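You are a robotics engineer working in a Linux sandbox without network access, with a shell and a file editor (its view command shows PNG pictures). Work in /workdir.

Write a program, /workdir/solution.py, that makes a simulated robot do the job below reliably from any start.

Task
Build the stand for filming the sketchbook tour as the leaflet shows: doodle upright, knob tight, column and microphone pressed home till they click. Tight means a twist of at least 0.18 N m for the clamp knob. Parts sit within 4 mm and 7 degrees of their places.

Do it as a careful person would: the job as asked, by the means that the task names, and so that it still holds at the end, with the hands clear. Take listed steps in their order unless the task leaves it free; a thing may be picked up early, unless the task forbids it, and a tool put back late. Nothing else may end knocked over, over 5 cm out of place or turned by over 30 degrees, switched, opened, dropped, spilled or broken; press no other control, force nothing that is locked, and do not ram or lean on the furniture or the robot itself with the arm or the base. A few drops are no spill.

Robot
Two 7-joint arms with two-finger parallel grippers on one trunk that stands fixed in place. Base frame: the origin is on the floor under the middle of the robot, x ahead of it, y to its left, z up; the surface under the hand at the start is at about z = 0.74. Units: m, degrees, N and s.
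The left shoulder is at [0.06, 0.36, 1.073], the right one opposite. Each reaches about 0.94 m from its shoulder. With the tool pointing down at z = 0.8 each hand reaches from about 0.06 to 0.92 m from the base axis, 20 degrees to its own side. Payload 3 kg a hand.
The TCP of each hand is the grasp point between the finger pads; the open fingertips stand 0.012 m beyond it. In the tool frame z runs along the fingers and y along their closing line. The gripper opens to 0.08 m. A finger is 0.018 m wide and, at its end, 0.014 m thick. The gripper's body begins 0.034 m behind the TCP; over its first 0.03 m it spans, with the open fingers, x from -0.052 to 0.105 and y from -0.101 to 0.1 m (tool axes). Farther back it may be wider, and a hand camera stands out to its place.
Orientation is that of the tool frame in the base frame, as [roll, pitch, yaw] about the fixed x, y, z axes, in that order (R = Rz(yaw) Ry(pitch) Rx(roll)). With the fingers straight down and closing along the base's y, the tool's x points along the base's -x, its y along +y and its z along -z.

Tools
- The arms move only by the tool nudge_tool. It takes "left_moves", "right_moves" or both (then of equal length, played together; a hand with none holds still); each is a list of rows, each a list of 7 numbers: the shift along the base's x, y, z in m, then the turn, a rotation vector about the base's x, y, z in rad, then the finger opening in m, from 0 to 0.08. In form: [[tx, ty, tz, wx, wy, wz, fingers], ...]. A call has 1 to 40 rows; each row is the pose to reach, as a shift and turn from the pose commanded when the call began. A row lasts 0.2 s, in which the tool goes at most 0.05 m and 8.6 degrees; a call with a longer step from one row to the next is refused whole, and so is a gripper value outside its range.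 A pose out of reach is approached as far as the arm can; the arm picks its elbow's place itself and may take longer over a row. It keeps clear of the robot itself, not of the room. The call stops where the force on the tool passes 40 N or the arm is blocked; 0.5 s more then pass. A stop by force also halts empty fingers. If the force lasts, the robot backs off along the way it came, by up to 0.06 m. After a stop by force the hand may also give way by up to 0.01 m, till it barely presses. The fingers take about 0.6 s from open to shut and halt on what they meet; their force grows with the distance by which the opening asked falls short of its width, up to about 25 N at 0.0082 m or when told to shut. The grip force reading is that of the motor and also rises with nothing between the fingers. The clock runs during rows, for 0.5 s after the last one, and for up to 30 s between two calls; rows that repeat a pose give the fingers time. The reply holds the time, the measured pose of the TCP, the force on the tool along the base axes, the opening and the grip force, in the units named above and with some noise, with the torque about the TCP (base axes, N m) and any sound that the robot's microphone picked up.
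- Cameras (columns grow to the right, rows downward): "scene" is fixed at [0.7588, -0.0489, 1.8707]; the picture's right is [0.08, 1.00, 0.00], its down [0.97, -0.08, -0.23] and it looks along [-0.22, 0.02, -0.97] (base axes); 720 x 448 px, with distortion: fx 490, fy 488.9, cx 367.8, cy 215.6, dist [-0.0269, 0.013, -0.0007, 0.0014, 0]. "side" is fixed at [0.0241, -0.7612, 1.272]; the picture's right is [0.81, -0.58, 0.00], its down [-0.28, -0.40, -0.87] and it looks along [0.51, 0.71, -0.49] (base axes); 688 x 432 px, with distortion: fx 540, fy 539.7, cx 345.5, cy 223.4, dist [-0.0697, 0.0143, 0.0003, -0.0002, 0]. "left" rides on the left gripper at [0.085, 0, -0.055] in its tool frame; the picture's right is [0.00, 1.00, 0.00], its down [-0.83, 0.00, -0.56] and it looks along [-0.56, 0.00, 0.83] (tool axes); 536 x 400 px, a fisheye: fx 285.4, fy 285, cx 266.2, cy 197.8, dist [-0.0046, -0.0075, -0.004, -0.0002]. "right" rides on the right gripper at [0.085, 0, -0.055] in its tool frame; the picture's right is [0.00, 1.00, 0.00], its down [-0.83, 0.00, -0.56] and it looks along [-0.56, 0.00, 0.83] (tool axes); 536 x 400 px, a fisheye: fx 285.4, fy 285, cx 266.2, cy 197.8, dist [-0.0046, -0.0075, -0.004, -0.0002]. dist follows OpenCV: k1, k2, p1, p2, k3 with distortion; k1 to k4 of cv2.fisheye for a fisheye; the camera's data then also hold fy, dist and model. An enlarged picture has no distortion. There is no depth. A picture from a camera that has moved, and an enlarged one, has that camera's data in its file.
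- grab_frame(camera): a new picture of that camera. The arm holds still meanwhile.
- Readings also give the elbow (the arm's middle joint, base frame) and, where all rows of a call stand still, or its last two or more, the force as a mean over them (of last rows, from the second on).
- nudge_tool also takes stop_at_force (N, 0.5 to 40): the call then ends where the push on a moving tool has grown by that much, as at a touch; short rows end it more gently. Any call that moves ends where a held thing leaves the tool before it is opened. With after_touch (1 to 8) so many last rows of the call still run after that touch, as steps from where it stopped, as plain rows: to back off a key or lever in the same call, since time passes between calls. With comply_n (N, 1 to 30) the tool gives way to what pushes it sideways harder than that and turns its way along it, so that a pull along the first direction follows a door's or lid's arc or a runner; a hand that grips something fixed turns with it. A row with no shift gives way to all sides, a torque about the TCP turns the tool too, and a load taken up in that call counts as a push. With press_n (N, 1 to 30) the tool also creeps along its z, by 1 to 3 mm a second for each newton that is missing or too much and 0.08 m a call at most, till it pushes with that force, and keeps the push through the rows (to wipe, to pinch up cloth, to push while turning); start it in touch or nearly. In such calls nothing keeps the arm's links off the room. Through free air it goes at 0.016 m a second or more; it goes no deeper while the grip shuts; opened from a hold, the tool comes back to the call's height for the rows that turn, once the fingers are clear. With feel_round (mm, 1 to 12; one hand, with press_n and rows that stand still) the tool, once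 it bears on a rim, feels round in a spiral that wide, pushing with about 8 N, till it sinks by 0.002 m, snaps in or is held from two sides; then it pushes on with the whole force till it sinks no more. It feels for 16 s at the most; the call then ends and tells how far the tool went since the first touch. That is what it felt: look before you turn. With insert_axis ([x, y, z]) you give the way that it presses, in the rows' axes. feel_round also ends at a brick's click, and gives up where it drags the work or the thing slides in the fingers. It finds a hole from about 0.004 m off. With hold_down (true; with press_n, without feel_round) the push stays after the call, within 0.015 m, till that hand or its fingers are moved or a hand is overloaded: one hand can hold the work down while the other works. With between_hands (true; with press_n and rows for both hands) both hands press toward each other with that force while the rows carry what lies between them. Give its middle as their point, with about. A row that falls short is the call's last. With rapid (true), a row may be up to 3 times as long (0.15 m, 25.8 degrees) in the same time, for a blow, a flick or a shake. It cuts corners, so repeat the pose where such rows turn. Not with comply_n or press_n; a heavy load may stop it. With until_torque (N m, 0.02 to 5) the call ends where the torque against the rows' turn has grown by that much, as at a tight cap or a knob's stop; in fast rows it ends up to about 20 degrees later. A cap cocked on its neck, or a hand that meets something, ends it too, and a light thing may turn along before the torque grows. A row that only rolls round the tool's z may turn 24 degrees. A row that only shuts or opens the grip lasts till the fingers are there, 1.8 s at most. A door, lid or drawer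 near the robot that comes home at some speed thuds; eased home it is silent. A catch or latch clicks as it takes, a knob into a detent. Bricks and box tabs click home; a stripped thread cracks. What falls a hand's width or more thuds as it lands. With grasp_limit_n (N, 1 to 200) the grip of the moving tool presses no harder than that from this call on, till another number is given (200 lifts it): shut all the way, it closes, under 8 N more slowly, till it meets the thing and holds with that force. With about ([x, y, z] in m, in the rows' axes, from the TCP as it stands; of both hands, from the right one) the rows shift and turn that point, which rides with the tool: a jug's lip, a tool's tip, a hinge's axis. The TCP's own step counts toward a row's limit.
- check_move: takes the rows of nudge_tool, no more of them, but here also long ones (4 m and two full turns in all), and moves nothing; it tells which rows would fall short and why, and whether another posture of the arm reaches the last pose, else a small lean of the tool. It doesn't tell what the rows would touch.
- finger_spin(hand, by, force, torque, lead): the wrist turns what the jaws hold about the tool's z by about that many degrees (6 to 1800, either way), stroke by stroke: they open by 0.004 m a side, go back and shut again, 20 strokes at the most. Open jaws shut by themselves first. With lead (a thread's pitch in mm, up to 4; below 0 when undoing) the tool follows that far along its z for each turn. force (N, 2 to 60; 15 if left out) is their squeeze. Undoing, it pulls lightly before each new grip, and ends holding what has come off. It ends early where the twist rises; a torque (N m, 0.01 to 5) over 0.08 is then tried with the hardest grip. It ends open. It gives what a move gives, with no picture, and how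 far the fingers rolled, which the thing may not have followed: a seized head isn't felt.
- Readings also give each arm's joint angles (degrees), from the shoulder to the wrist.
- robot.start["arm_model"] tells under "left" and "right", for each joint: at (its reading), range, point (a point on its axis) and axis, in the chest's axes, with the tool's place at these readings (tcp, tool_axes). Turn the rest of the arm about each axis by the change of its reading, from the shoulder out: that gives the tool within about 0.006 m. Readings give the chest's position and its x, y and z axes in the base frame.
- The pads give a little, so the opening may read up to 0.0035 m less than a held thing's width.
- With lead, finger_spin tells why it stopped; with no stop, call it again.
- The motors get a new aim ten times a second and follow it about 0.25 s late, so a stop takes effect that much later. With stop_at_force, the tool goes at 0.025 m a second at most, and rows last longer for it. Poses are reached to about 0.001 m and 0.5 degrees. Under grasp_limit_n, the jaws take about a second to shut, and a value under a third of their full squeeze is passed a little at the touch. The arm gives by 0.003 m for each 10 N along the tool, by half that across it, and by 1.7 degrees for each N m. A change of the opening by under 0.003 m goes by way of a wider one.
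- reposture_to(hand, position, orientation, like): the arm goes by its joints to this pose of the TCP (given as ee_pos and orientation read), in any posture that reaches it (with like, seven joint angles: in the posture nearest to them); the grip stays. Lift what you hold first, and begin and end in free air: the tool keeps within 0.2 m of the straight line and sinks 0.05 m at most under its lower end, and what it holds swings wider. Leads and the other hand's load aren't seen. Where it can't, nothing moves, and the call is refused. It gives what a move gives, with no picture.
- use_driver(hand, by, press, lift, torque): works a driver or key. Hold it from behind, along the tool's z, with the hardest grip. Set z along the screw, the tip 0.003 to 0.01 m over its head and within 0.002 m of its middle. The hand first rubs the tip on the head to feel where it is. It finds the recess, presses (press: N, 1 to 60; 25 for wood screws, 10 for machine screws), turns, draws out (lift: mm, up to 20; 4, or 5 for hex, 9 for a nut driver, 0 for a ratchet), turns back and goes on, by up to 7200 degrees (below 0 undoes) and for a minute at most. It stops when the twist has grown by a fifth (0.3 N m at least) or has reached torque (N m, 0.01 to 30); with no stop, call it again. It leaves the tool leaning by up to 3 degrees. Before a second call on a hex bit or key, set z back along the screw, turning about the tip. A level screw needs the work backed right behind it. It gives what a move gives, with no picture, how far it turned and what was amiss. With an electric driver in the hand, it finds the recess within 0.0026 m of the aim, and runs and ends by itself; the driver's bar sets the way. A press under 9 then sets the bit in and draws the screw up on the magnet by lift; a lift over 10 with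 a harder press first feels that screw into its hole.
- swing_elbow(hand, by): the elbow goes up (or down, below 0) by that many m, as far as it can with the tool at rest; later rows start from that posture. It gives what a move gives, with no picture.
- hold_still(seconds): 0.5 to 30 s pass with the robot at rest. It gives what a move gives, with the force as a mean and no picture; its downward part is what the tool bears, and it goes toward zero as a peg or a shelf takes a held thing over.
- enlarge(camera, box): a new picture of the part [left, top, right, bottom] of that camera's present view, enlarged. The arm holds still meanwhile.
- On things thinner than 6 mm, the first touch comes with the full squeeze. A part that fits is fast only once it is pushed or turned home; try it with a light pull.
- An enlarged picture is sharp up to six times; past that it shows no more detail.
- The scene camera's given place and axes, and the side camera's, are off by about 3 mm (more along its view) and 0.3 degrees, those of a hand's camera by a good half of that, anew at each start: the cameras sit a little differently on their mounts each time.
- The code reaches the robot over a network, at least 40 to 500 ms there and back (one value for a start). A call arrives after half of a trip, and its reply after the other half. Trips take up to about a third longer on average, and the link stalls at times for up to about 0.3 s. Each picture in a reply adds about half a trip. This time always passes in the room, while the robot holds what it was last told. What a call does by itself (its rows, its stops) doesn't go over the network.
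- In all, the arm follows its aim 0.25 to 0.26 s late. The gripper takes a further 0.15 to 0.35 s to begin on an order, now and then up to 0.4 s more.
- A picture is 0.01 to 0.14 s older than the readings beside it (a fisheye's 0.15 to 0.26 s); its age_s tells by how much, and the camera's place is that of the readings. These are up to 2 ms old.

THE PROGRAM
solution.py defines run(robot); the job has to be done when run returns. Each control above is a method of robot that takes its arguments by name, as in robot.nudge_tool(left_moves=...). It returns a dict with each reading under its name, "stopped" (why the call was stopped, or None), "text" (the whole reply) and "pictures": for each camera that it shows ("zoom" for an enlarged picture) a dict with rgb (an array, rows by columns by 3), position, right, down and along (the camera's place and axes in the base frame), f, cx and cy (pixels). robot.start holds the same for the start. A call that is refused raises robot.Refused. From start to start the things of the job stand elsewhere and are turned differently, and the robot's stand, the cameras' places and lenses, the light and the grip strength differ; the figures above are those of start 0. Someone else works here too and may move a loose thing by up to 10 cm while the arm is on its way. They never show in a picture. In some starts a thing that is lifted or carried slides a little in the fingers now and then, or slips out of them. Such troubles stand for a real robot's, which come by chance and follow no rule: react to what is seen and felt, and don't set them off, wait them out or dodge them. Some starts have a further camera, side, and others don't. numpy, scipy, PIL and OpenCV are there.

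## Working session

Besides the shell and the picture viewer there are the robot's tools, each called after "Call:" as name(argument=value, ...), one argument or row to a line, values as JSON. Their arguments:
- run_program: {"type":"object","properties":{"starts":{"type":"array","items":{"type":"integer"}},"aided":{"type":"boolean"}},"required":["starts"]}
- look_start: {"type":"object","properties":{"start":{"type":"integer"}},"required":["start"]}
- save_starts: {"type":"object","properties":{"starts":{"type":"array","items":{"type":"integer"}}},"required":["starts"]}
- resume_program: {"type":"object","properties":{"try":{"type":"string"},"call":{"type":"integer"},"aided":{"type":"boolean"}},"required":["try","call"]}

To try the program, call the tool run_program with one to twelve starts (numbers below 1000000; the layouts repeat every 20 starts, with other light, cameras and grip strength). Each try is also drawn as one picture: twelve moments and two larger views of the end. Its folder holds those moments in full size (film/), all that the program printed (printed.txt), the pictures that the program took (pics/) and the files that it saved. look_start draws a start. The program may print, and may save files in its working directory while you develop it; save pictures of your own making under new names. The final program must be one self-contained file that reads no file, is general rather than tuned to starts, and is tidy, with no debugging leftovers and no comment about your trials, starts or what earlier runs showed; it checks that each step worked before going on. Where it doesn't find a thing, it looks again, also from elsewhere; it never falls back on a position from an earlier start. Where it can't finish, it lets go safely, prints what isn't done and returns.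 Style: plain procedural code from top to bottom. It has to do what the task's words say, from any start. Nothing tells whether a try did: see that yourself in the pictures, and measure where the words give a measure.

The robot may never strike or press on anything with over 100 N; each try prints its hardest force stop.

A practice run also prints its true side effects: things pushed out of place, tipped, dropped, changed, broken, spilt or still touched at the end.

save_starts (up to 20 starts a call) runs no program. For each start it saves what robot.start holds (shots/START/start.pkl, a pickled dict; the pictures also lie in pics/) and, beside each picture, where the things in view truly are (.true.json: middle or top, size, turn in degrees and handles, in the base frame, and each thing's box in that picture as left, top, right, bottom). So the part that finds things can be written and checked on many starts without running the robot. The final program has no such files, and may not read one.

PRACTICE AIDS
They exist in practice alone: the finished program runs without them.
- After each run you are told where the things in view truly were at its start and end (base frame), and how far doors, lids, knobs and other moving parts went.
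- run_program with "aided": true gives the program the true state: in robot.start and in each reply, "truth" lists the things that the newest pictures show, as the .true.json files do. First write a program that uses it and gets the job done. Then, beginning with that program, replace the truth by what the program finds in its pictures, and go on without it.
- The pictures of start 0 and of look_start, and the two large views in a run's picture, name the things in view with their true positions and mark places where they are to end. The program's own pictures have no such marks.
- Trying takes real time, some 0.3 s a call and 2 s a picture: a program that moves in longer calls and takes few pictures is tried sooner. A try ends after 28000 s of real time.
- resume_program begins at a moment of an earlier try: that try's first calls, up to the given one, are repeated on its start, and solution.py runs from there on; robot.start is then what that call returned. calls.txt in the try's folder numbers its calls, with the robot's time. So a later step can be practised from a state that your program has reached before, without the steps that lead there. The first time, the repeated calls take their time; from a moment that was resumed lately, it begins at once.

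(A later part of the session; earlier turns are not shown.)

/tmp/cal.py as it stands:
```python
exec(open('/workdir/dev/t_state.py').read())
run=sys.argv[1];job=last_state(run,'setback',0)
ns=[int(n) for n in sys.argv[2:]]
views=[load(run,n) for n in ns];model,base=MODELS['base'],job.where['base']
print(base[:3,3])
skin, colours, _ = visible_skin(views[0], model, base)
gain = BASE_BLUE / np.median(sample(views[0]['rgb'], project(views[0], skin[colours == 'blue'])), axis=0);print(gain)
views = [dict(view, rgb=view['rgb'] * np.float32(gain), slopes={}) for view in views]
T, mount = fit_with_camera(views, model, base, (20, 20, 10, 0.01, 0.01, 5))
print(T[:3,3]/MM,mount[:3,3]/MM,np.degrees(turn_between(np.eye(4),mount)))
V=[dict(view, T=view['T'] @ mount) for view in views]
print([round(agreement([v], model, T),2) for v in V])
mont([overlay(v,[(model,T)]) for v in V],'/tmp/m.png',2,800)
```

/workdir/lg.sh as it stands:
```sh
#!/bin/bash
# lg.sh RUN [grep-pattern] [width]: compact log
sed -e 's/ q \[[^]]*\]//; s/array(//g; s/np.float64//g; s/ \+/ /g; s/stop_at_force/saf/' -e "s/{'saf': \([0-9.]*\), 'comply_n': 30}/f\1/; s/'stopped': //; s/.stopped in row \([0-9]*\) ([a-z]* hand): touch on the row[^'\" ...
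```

```bash
cd /workdir; OMP_NUM_THREADS=1 python3 /tmp/cal.py 026_start72 18 21 24 27; cat dev/t_state.py; ./lg.sh 026_start72 '.' 200 | head -60
```

```text
[0.65 0.07 0.74]
[1.19 1.13 1.13]
[660.2  71.5 741.5] [ 0.85  0.94 -2.92] [-0.07  0.03  0.  ]
[np.float64(0.17), np.float64(0.17), np.float64(0.12), np.float64(0.12)]
exec(open('/workdir/dev/refit.py').read())
for f in ('p3_robot','p4_find','p5_plan','p6_job'): exec(open(f'/workdir/dev/{f}.py').read())
def set_tool(job,hand,T,opening=None):
    job.readings[hand+'_ee_pos']=T[:3,3].copy();job.readings[hand+'_orientation']=Rotation.from_matrix(T[:3,:3]).as_euler('xyz',degrees=True)
    job.readings[hand+'_opening']=opening if opening is not None else 0.08
def load_state(path):
    st=pickle.load(open(path if path.startswith('/') else '/workdir/runs/'+path,'rb'))
    job=SimpleNamespace(**st[0]);job.readings=st[3] if len(st)>3 else {}
    for arm in job.arms.values():
        if 'limits' in arm: arm['easy']=arm.pop('limits');arm['range']=np.radians([[-164,164],[-99,99],[-164,164],[6,174],[-164,164],[-33,179],[-209,119]]).T
    return job
def six(v): return tool_pose(np.array(v[:3])*MM,v[3],v[4:6])
def why(job,name,goals,top=4):
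    start=job.where[name];exact,rough=surroundings(job,name,[start]);own=carry(start,MODELS[name]['shell'])
    at_place=surroundings(job,name,goals);costs,holds,widths=grips(name)
    ends=np.array([T for g in goals for T in equals(name,g)]);picks,places=np.array(equals(name,start))@holds[:,None],ends@holds[:,None]
    for hand in HANDS:
        pc,qc=strain(job,hand,picks),strain(job,hand,places);tot=costs+pc.min(1)+qc.min(1)
        for k in np.argsort(tot)[:top]:
            i,j=pc[k].argmin(),qc[k].argmin();o=min(WIDE,widths[k]+.008);B=gripper_boxes(o)
            g=lambda T,P,t:float(round(box_gap(T,*B,P,job.table if t else -9)/MM,1))
            print(hand,k,round(tot[k],1),holds[k][:3,3]/MM,'pick',unfold(hand,picks[k,i]),[g(picks[k,i],P,t) for P,t in ((exact,True),(own,False),(rough,False))],arm_fits(job,hand,picks[k,i],rough),'place',unfold(hand,places[k,j]),[g(places[k,j],P,True) for P in at_place],arm_fits(job,hand,places[k,j],at_place[1]))
def last_state(run,tag='setback',k=-1): return load_state(sorted(glob.glob(f'/workdir/runs/{run}/state_*_{tag}.pkl'),key=lambda f:int(f.split('/')[-1].split('_')[1]))[k])
 #1 t1.6 l 5 [500. 150.9 1099.1 0.1 0. 0.] F [-1.0, -0.1, -0.2] o 0.0803 
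 #3 t5.8 l 16 [271.4 620.4 1102.7 30.1 -0.1 0.1] F [0.3, -0.3, 0.6] o 0.0803 
 #4 t7.5 r 5 [430.9 -250. 1099.4 0. 0. -0.] F [0.2, 0.1, 0.5] o 0.0801 
 #6 t11.0 r 13 [270.4 -621.8 1100.8 -30.1 -0.1 0.1] F [1.0, 0.0, 0.4] o 0.0801 
sight base scene [('0.74', [0.654, 0.066, 0.762], 1.0), ('0.28', [0.654, 0.071, 0.762], 1.0)]
sight leaflet scene [('0.66', [0.909, 0.066, 0.872], 1.0), ('0.63', [0.91, 0.066, 0.872], 1.0)]
 #17 t24.6 l 20 [676.9 80.8 908.7 29.9 -15.1 25.9] F [0.2, 0.1, -0.8] o 0.0803 
 #20 t27.9 l 10 [648.3 47.6 912.5 65.1 -10.8 5.1] F [-0.3, 0.9, -0.6] o 0.0803 
 #23 t31.8 l 13 [592.4 66.4 900.6 -0.2 -0.1 -5.] F [0.3, 0.6, 0.6] o 0.0803 
 #26 t35.5 l 12 [642.4 86.6 911.5 -59.7 8.5 4.9] F [-0.1, -0.1, -0.7] o 0.0803 
SETBACK the left camera does not make out the base
 #28 t38.8 l 7 [592.5 87.2 1099. -59.7 8.5 4.9] F [-0.5, 0.0, 0.4] o 0.0803 
 #30 t43.3 l 18 [270.1 621.5 1101.7 30.1 -0.2 -0.1] F [-0.1, 0.7, -0.2] o 0.0803 
sight base scene [('0.74', [0.654, 0.066, 0.762], 1.0), ('0.27', [0.654, 0.071, 0.762], 1.0)]
sight leaflet scene [('0.65', [0.909, 0.066, 0.872], 1.0), ('0.63', [0.91, 0.066, 0.872], 1.0)]
 #41 t57.0 l 20 [679.8 79.8 912.2 29.7 -14.8 26.2] F [-0.4, -0.3, -0.3] o 0.0803 
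 #44 t60.2 l 10 [646. 47.4 911.8 65. -11.1 5.2] F [0.4, 0.2, -0.3] o 0.0803 
 #47 t64.1 l 13 [590.7 65.7 900.6 -0. -0.1 -5.2] F [0.2, 0.8, -0.2] o 0.0803 
 #50 t67.8 l 12 [643.9 87.5 911.3 -59.9 8.6 5.2] F [-0.1, 0.8, 0.1] o 0.0803 
SETBACK the left camera does not make out the base
 #52 t71.3 l 7 [592. 86. 1100.8 -59.9 8.6 5.2] F [-0.6, 0.7, 1.0] o 0.0803 
 #54 t75.8 l 18 [271.1 621.9 1097.1 30. 0. 0.4] F [0.5, 0.5, 0.1] o 0.0803 
sight base scene [('0.74', [0.654, 0.066, 0.762], 1.0), ('0.27', [0.654, 0.071, 0.762], 1.0)]
sight leaflet scene [('0.65', [0.909, 0.066, 0.872], 1.0), ('0.63', [0.91, 0.066, 0.872], 1.0)]
 #65 t89.2 l 20 [680. 81.6 914.1 29.9 -14.9 25.7] F [0.2, 0.8, 0.4] o 0.0803 
 #68 t92.5 l 10 [646.2 46.5 911.9 65.1 -10.8 4.9] F [1.4, 0.7, 0.5] o 0.0803 
 #71 t96.4 l 13 [592.1 64.9 900.3 0.1 0.5 -4.9] F [0.1, 0.8, 0.5] o 0.0803 
 #74 t100.0 l 12 [642.5 88.7 912.9 -60.3 8.7 5.4] F [0.2, -0.8, 0.2] o 0.0803 
SETBACK the left camera does not make out the base
 #76 t103.3 l 7 [593.5 87.1 1098.8 -60.3 8.7 5.4] F [-0.5, 0.3, 0.3] o 0.0803 
 #78 t107.8 l 18 [268.5 621.9 1099.4 30.1 0.4 -0.] F [0.2, 0.0, 1.4] o 0.0803 
sight base scene [('0.74', [0.654, 0.066, 0.762], 1.0), ('0.27', [0.654, 0.071, 0.762], 1.0)]
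sight leaflet scene [('0.66', [0.909, 0.066, 0.872], 1.0), ('0.63', [0.91, 0.066, 0.872], 1.0)]
 #89 t120.3 l 20 [679.7 78.5 911.9 30.1 -15.2 26.] F [-0.7, 0.2, 0.4] o 0.0803 
 #92 t123.6 l 10 [646. 49.5 912.5 65.2 -10.7 4.9] F [-0.3, 0.7, 0.5] o 0.0803 
 #95 t127.5 l 13 [592.4 66. 901. -0.3 -0. -4.8] F [0.2, -0.6, -0.7] o 0.0803 
 #98 t131.2 l 12 [642.6 87.8 910.6 -59.9 8.7 5.] F [-0.2, -0.4, 0.6] o 0.0803 
SETBACK the left camera does not make out the base
CAPPED
cpu 29
```

```bash
cd /workdir; cat dev/p2_see.py
```

```text
# ---------------------------------------------------------------- seeing a known shape

def make_view(picture, camera, gain=(1.0, 1.0, 1.0)):
    """An enlarged picture with its camera's pose, in colours freed of the camera's cast."""
    T = np.eye(4)
    axes = np.array([picture['right'], picture['down'], picture['along']]).T
    T[:3, :3] = Rotation.from_matrix(axes).as_matrix()
    T[:3, 3] = picture['position']
    rgb = picture['rgb'].astype(np.float32) * np.float32(gain)
    return dict(T=T, f=picture['f'], centre=np.array([picture['cx'], picture['cy']]), rgb=rgb,
                leeway=1.0 if camera == 'scene' else 2.5, blockers=[], slopes={})


def project(view, points):
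    local = (np.asarray(points) - view['T'][:3, 3]) @ view['T'][:3, :3]
    return view['centre'] + view['f'] * local[..., :2] / np.maximum(local[..., 2:], 1e-3)


def sample(image, pixels):
    grid = np.ascontiguousarray(pixels.reshape(len(pixels), -1, 2), np.float32)
    out = cv2.remap(image, grid, None, cv2.INTER_LINEAR, borderMode=cv2.BORDER_REPLICATE)
    return out.reshape(pixels.shape[:-1] + image.shape[2:])


def in_picture(view, pixels, margin=3):
    height, width = view['rgb'].shape[:2]
    return ((pixels > margin) & (pixels < np.array([width, height]) - 1 - margin)).all(-1)


def cropped(view, name, T):
    """The part of a view that lies round a thing."""
    pixels = project(view, carry(T, MODELS[name]['faces'][:, 0])[:, None] + 0.03 * AROUND).reshape(-1, 2)
    left, top = np.clip(pixels.min(0), 0, np.array(view['rgb'].shape[1::-1]) - 9).astype(int)
    right, bottom = np.maximum(pixels.max(0), (left + 9, top + 9)).astype(int)
    return dict(view, rgb=view['rgb'][top:bottom, left:right], centre=view['centre'] - (left, top), slopes={})


def hidden(model, eye, points):
    """Which points lie behind a face of the model, seen from the eye; all in the model's frame."""
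    faces = model['faces'] - eye
    reach = np.einsum('ij,ij->i', faces[:, 0], model['normals'])
    faces, normals, reach = faces[reach < 0], model['normals'][reach < 0], reach[reach < 0]
    rays = points - eye
    covered = rays @ normals.T < reach - 0.05 * MM
    for k in range(4):
        covered &= rays @ np.cross(faces[:, k], faces[:, (k + 1) % 4]).T <= 1e-14
    return covered.any(1)


def unblocked(view, model, T, points):
    """Which points (in the model's frame) the view shows."""
    eye = view['T'][:3, 3]
    world = carry(T, points)
    seen = in_picture(view, project(view, world)) & ~hidden(model, carry(inverse(T), eye), points)
    sight = unit(carry(T, model['middle']) - eye)
    cone = model['radius'] / np.linalg.norm(carry(T, model['middle']) - eye)
    for other, place in view['blockers']:
        way = carry(place, other['middle']) - eye
        in_line = np.linalg.norm(np.cross(way, sight)) < other['radius'] + 1.3 * cone * np.linalg.norm(way)
        if other is not model and in_line and seen.any():
            back = inverse(place)
            seen[seen] = ~hidden(other, carry(back, eye), carry(back, world[seen]))
    return seen


def visible_edges(view, model, T):
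    """Indices of the edge points that the view shows, and whether each lies on an outline."""
    eye = carry(inverse(T), view['T'][:3, 3])
    facing = np.einsum('ijk,ik->ij', model['normals'][model['sides']], unit(eye - model['points']))
    outline = (facing.max(1) > 0) & (facing.min(1) <= 0)
    index = np.flatnonzero(outline | (model['crease'] & (facing.min(1) > 0.08)))
    index = index[unblocked(view, model, T, model['points'][index])]
    return index, outline[index]


def edge_pixels(view, model, T, index):
    """Pixel, unit normal and share of the picture (pixels of length) of edge points."""
    pixels = project(view, carry(T, model['points'][index]))
    run = project(view, carry(T, model['points'][index] + model['tangents'][index])) - pixels
    return pixels, unit(run[:, ::-1] * [1, -1]), np.linalg.norm(run, axis=1)


def polarity(view, model, T, index, pixels, normals):
    """+1 where an outline has to grow brighter along its normal, -1 where darker, 0 where either may be."""
    faces = model['sides'][index]
    outward = model['normals'][faces].sum(1)
    outward = project(view, carry(T, model['points'][index] + MM * outward)) - pixels
    shade = np.select([model['colours'][faces[:, 0]] == colour for colour in SHADES], list(SHADES.values()))
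    return -shade * np.sign(np.einsum('ij,ij->i', outward, normals))


def slopes(view, blur):
    """Gradients of the picture, on a scale on which dark and bright things show edges alike."""
    if blur not in view['slopes']:
        level = cv2.GaussianBlur(np.log(view['rgb'] + 30), (0, 0), blur)
        view['slopes'][blur] = [cv2.Sobel(level, -1, *way, scale=blur * 2.5 / 8) for way in ((1, 0), (0, 1))]
    return view['slopes'][blur]


def nearest_edges(view, pixels, normals, reach, signs):
    """Offset (pixels) and strength of the best edge of the picture along each normal."""
    blur = 1.1 if reach < 8 else 1.8
    steps = np.arange(-np.ceil(reach) - 1, np.ceil(reach) + 2)
    line = pixels[:, None] + steps[:, None] * normals[:, None]
    gx, gy = (sample(image, line) for image in slopes(view, blur))
    nx, ny = normals[:, None, :1], normals[:, None, 1:]
    across = gx * nx + gy * ny
    profile = np.linalg.norm(across, axis=2) * (across.sum(2) * signs[:, None] >= 0)
    askew = np.linalg.norm(gx * ny - gy * nx, axis=2)
    before, here, after = profile[:, :-2], profile[:, 1:-1], profile[:, 2:]
    strength = np.maximum(here - 1.5 * askew[:, 1:-1], 0) * (here >= before) * (here > after)
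    best = np.argmax(np.sqrt(strength) * np.exp(-(steps[1:-1] / reach) ** 2), axis=1)
    before, here, after, strength = (a[np.arange(len(best)), best] for a in (before, here, after, strength))
    fine = 0.5 * (after - before) / np.maximum(2 * here - before - after, 1e-6)
    return steps[best + 1] + np.clip(fine, -0.5, 0.5), strength


def edge_equations(view, model, T, reach, about):
    """Linear equations (rows, offsets in m, weights) for the small move of T that puts its edges on the picture's."""
    index, outline = visible_edges(view, model, T)
    if len(index) < 4:
        return np.zeros((0, 6)), np.zeros(0), np.zeros(0), index
    world = carry(T, model['points'][index])
    axes, eye = view['T'][:3, :3], view['T'][:3, 3]
    pixels, normals, share = edge_pixels(view, model, T, index)
    scale = view['f'] / ((world - eye) @ axes[:, 2])
    signs = outline * polarity(view, model, T, index, pixels, normals)
    offset, strength = nearest_edges(view, pixels, normals, max(2.5, reach * np.median(scale)), signs)
    lean = np.einsum('ij,ij->i', normals, pixels - view['centre']) / view['f']
    push = np.column_stack([normals, -lean]) @ axes.T
    weight = strength ** 2 / (strength ** 2 + 0.12 ** 2) * np.minimum(share / scale / (1.5 * MM), 2)
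    return np.column_stack([push, np.cross(world - about, push)]), offset / scale, weight, index


def stitch(tiles):
    """One picture from enlarged pictures of a fixed camera."""
    f = min(tile['f'] for tile in tiles)
    spans = np.array([[(np.array(corner) - [tile['cx'], tile['cy']]) * f / tile['f']
                       for corner in ([0, 0], tile['rgb'].shape[1::-1])] for tile in tiles])
    centre = -spans[:, 0].min(0)
    size = tuple(int(n) for n in spans[:, 1].max(0) + centre)
    rgb = np.zeros((size[1], size[0], 3), np.uint8)
    for tile, span in zip(tiles, spans):
        warp = np.column_stack([np.eye(2) * f / tile['f'], span[0] + centre])
        covered = cv2.warpAffine(np.full(tile['rgb'].shape[:2], 255, np.uint8), warp, size) == 255
        rgb[covered] = cv2.warpAffine(tile['rgb'], warp, size)[covered]
    return dict(tiles[0], rgb=rgb, f=f, cx=centre[0], cy=centre[1])


def floor_plan(view, low, high, z, cell):
    """The picture as it falls on a level plane (rows along x, columns along y), and where it has data."""
    xs, ys = (np.float32(np.arange(low[k], high[k], cell)) for k in (0, 1))
    grid = np.stack(np.broadcast_arrays(xs[:, None], ys, np.float32(z)), -1)
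    pixels = np.array([np.float32(project(view, row)) for row in grid])
    spread = np.median(np.linalg.norm(np.diff(pixels[::8, ::8], axis=0), axis=2)) / 8
    rgb = cv2.GaussianBlur(view['rgb'], (0, 0), 0.4 * spread) if spread > 1.5 else view['rgb']
    return sample(rgb, pixels), in_picture(view, pixels), grid


def tones(rgb):
    level = np.log(rgb + 15)
    return np.stack([level[..., 0] - level[..., 1], level[..., 2] - level[..., 1], level.mean(-1)], -1)


def likeness(tone, colour, leeway=1.0):
    """How well tones fit a named colour, from 0 to 1."""
    low, high = np.array(COLOURS[colour], np.float32).T
    softness = np.float32([0.03, 0.03, 0.15]) + np.float32([0.1, 0.1, 0]) * np.minimum(abs(low), abs(high))
    beyond = np.maximum(np.maximum(low - tone, tone - high), 0) / (leeway * softness)
    return np.exp(-0.5 * (beyond ** 2).sum(-1))


def table_gain(view, table_z):
    """Factors for red, green and blue that give the bare table top its usual colour."""
    rgb, shown, _ = floor_plan(view, (0.42, -0.75), (1.0, 0.35), table_z, 6 * MM)
    tone = tones(rgb[shown])
    centre = np.array([0, -0.08, np.median(tone[:, 2])])
    for width in (0.12, 0.08, 0.05, 0.04, 0.04):
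        weight = np.exp(-0.5 * (((tone - centre) / [width, 1.3 * width, 0.35]) ** 2).sum(1)) + 1e-12
        centre = weight @ tone / weight.sum()
    return TABLE_COLOUR / (weight @ rgb[shown] / weight.sum())


def visible_skin(view, model, T):
    """Points on the faces that the view shows (base frame), their colours and their shares of the picture."""
    eye = carry(inverse(T), view['T'][:3, 3])
    facing = np.einsum('ij,ij->i', model['normals'][model['skin_face']], unit(eye - model['skin']))
    index = np.flatnonzero(facing > 0.15)
    index = index[::1 + len(index) // 600]
    index = index[unblocked(view, model, T, model['skin'][index])]
    return carry(T, model['skin'][index]), model['colours'][model['skin_face'][index]], facing[index]


def agreement(views, model, T, slack=0.6 * MM):
    """How well the views bear out this pose, from 0 to 1: by its colours, and by its edges in all directions."""
    edge_sum = edge_total = colour_sum = colour_total = 0.0
    for view in views:
        index, outline = visible_edges(view, model, T)
        points, colours, shares = visible_skin(view, model, T)
        if len(index) < 8 or len(points) < 4:
            continue
        pixels, normals, share = edge_pixels(view, model, T, index)
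        scale = view['f'] / ((carry(T, model['middle']) - view['T'][:3, 3]) @ view['T'][:3, 2])
        tolerance = max(1.2, slack * scale)
        signs = outline * polarity(view, model, T, index, pixels, normals)
        offset, strength = nearest_edges(view, pixels, normals, 2 * tolerance, signs)
        weight = share / scale * np.where(outline, 1, 0.5)
        support = strength ** 2 / (strength ** 2 + 0.07 ** 2) * np.exp(-0.5 * (offset / tolerance) ** 2)
        found, wanted = (np.linalg.det((normals.T * w) @ normals) for w in (weight * support, weight))
        edge_sum += weight.sum() * np.sqrt(max(found, 0) / (wanted + 1e-3 * weight.sum() ** 2))
        edge_total += weight.sum()
        tone = tones(sample(view['rgb'], project(view, points)))
        for colour in set(colours):
            mine = colours == colour
            weight = shares[mine] / np.sqrt(shares[mine].sum())
            colour_sum += weight @ likeness(tone[mine], colour, view['leeway'])
            colour_total += weight.sum()
    return edge_sum / edge_total * colour_sum / colour_total if edge_total else 0.0


def fit(views, model, start, spread, reaches=(5, 4, 3, 2, 1.5, 1, 0.7, 0.5), axes=np.eye(3)):
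    """The pose near start whose edges fit the views.

    spread is how far it may be from start (three mm, three degrees) along and about the axes."""
    about = carry(start, model['middle'])
    frame = np.kron(np.eye(2), axes)
    stiffness = frame @ np.diag((MM / (np.array(spread) * ([MM] * 3 + [np.pi / 180] * 3))) ** 2) @ frame.T
    T = start
    for reach in reaches:
        middle = carry(T, model['middle'])
        matrix = stiffness.copy()
        target = stiffness @ np.concatenate([about - middle, turn_between(T, start)])
        for view in views:
            rows, offsets, weight, _ = edge_equations(view, model, T, reach * MM, middle)
            weight = weight / (1 + (offsets / (0.4 * reach * MM)) ** 2)
            matrix += rows.T @ (rows * weight[:, None])
            target += rows.T @ (weight * offsets)
        T = nudged(T, np.linalg.solve(matrix, target), middle)
    return T


def fit_with_camera(views, model, start, spread, reaches=(12, 12, 9, 9, 6, 6, 4, 4, 4, 3, 3, 2, 2, 1.5, 1, 1, 0.7)):
    """The pose of a thing together with the error in the mount of the camera that took the views."""
    spread = np.concatenate([spread, (0.6, 0.6, 1.0, 0.06, 0.06, 0.04)]) * np.tile([MM] * 3 + [np.pi / 180] * 3, 2)
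    stiffness = np.diag((MM / spread) ** 2)
    T, mount = start, np.eye(4)
    for reach in reaches:
        about = T[:3, 3]
        matrix = stiffness.copy()
        target = stiffness @ np.concatenate([start[:3, 3] - about, turn_between(T, start),
                                             -mount[:3, 3], turn_between(mount, np.eye(4))])
        for view in views:
            camera = view['T'] @ mount
            rows, offsets, weight, index = edge_equations(dict(view, T=camera), model, T, reach * MM, about)
            weight = weight / (1 + (offsets / (0.4 * reach * MM)) ** 2)
            arms = carry(T, model['points'][index[:len(rows)]]) - camera[:3, 3]
            rows = np.column_stack([rows, -rows[:, :3] @ camera[:3, :3], np.cross(rows[:, :3], arms) @ camera[:3, :3]])
            matrix += rows.T @ (rows * weight[:, None])
            target += rows.T @ (weight * offsets)
        step = np.linalg.solve(matrix, target)
        T, mount = nudged(T, step[:6], about), mount @ pose(step[6:9], np.degrees(step[9:]))
    return T, mount


def resting(name, turn, place=(0, 0, 0)):
    """Pose of a thing that is turned so and lies on a level surface with its middle over a place."""
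    T = pose(turn=turn)
    model = MODELS[name]
    middle = carry(T, model['middle'])
    return shifted(T, np.array(place) - [middle[0], middle[1], carry(T, model['faces'])[..., 2].min()])


def search(view, name, model, lies, low, high, z, keep):
    """The likeliest poses of a thing in a part of the table, found by trying every place and turn.

    lies are the ways in which it may lie, as (turn, yaws)."""
    cell = max(2 * MM, model['radius'] / 40)
    eye = view['T'][:3, 3]
    height = max(carry(resting(name, turn), model['middle'])[2] for turn, _ in lies)
    level = z + height
    rim = int((1.2 * model['radius'] + 30 * MM) / cell)
    rgb, shown, grid = floor_plan(view, np.array(low) - rim * cell, np.array(high) + rim * cell, level, cell / 2)
    gx, gy = slopes(dict(rgb=rgb, slopes={}), 1.0)[::-1]
    layers = {}
    for k in range(8):
        c, s = np.float32([np.cos(k * np.pi / 8), np.sin(k * np.pi / 8)])
        strength = np.maximum(np.linalg.norm(c * gx + s * gy, axis=2) - np.linalg.norm(s * gx - c * gy, axis=2), 0)
        response = cv2.dilate(np.float32(shown * strength ** 2 / (strength ** 2 + 0.1 ** 2)), np.ones((3, 3)))
        layers[k] = np.ascontiguousarray(cv2.GaussianBlur(response, (0, 0), 1.2)[::2, ::2])
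    tone = tones(rgb[::2, ::2])
    for colour in set(model['colours']):
        layers[colour] = np.float32(likeness(tone, colour, view['leeway']) * shown[::2, ::2])
    grid = grid[::2, ::2]
    main = max(set(model['colours']), key=lambda colour: (model['colours'][model['skin_face']] == colour).sum())
    whole = dict(view, f=1.0, centre=np.array([50.0, 50.0]), rgb=np.empty((100, 100, 0)), blockers=[])
    side = max(8, int((eye[2] - z) * min(0.25 / cell, 1.2 / height)))
    found = []
    for top in range(rim, grid.shape[0] - rim, side):
        for left in range(rim, grid.shape[1] - rim, side):
            rows, columns = min(side, grid.shape[0] - rim - top), min(side, grid.shape[1] - rim - left)
            if layers[main][top - rim // 2:top + rows + rim // 2, left - rim // 2:left + columns + rim // 2].sum() < 8:
                continue
            anchor = grid[top + rows // 2, left + columns // 2]

            def average(points, keys, weights):
                flat = eye + (points - eye) * ((level - eye[2]) / (points[:, 2:] - eye[2]))
                steps = np.clip(np.rint((flat - anchor)[:, :2] / cell), -rim, rim).astype(int) + [top, left]
                total = np.zeros((rows, columns), np.float32)
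                for (i, j), key, weight in zip(steps, keys, np.float32(weights / weights.sum())):
                    total += weight * layers[key][i:i + rows, j:j + columns]
                return total

            for turn, yaws in lies:
                lying = resting(name, turn)
                for yaw in yaws:
                    T = pose((anchor[0], anchor[1], z), (0, 0, yaw)) @ lying
                    index, outline = visible_edges(whole, model, T)
                    points, colours, shares = visible_skin(whole, model, T)
                    if len(index) < 8 or len(points) < 4:
                        continue
                    run = model['tangents'][index] @ T[:3, :3].T
                    edge = carry(T, model['points'][index])
                    run -= (edge - eye) * run[:, 2:] / (edge[:, 2:] - eye[2])
                    angles = np.arctan2(run[:, 0], -run[:, 1])
                    bins = np.rint(angles / (np.pi / 8)).astype(int) % 8
                    lengths = np.linalg.norm(run, axis=1) * np.where(outline, 1, 0.5)
                    lengthwise = np.cos(2 * angles - np.angle(lengths @ np.exp(2j * angles))) > 0
                    shares = shares / np.sqrt([shares[colours == colour].sum() for colour in colours])
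                    score = average(points, colours, shares)
                    for some in (lengthwise, ~lengthwise):
                        score *= np.sqrt(average(edge[some], bins[some], lengths[some]))
                    for _ in range(2):
                        i, j = np.unravel_index(np.argmax(score), score.shape)
                        found.append((score[i, j], shifted(T, grid[top + i, left + j] - anchor)))
                        score[max(0, i - 8):i + 9, max(0, j - 8):j + 9] = 0
    chosen = []
    for score, T in sorted(found, key=lambda entry: -entry[0]):
        if len(chosen) < keep and score > 0.02 and not any(alike(name, T, other, 10 * MM, 25) for other in chosen):
            chosen.append(T)
    return chosen


def twins(name, T):
    """The poses in which a thing looks as it does in T."""
    turns = [pose(turn=(0, 0, yaw)) for yaw in range(0, 360, PERIOD[name] or 15)]
    if name in ('battery', 'long spacer', 'short spacer'):
        over = pose(2 * MODELS[name]['middle'] * UP, (180, 0, 0))
        turns += [over @ turn for turn in turns]
    return [T @ turn for turn in turns]


def nearest_twin(name, T, like):
    return min(twins(name, T), key=lambda twin: -np.trace(twin[:3, :3].T @ like[:3, :3]))


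def misfit(name, T, like):
    """Distance (m) and angle (degrees) between two poses of a thing, leaving out turns that change nothing."""
    T, middle = nearest_twin(name, T, like), MODELS[name]['middle']
    angle = degrees_between(T, like) if PERIOD[name] > 40 else np.degrees(np.arccos(min(1, T[:3, 2] @ like[:3, 2])))
    return np.linalg.norm(carry(T, middle) - carry(like, middle)), angle


def alike(name, T, like, shift, angle):
    apart, turned_by = misfit(name, T, like)
    return apart < shift and turned_by < angle


def ways_to_lie(name, fallen=False):
    """How a thing lies when it is laid out, or else may lie after a fall, as (turn, yaws)."""
    step = np.clip(0.25 / MODELS[name]['radius'], 3, 10)
    if name not in TUMBLES:
        return [((0, 0, 0), np.arange(-24, 25, step))]
    upright = [] if name == 'column' else [((0, 0, 0), np.arange(0, PERIOD[name] or 1, step))]
    return upright + [(turn, np.arange(0, 360, step)) for turn in TUMBLES[name] if fallen or not upright]


def unlikeliness(scored):
    """Sorts (score, pose) from the best. An underside shows few edges and fits too easily, so it counts for less."""
    score, T = scored
    return 0.15 * (T[2, 2] < -0.5) - score


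def sightings(view, name, lies, low, high, z, keep):
    """Fitted (score, pose) of a thing in one view, the likeliest first."""
    model = MODELS[name]
    found = []
    for T in [T for sketch in SKETCHES[name] for T in search(view, name, sketch, lies, low, high, z, keep)]:
        wide = max(1, model['radius'] / 0.1)
        spread = (20, 20, 1.5, 1, 1, 20) if name in TUMBLES else (20, 20, 0.02, 0.005, 0.005, 20)
        close = [cropped(view, name, T)]
        T = fit(close, model, T, spread, np.array([4, 3, 3, 2, 2]) * wide)
        found.append((agreement(close, model, T, wide * MM), T))
    return sorted(found, key=unlikeliness)
```

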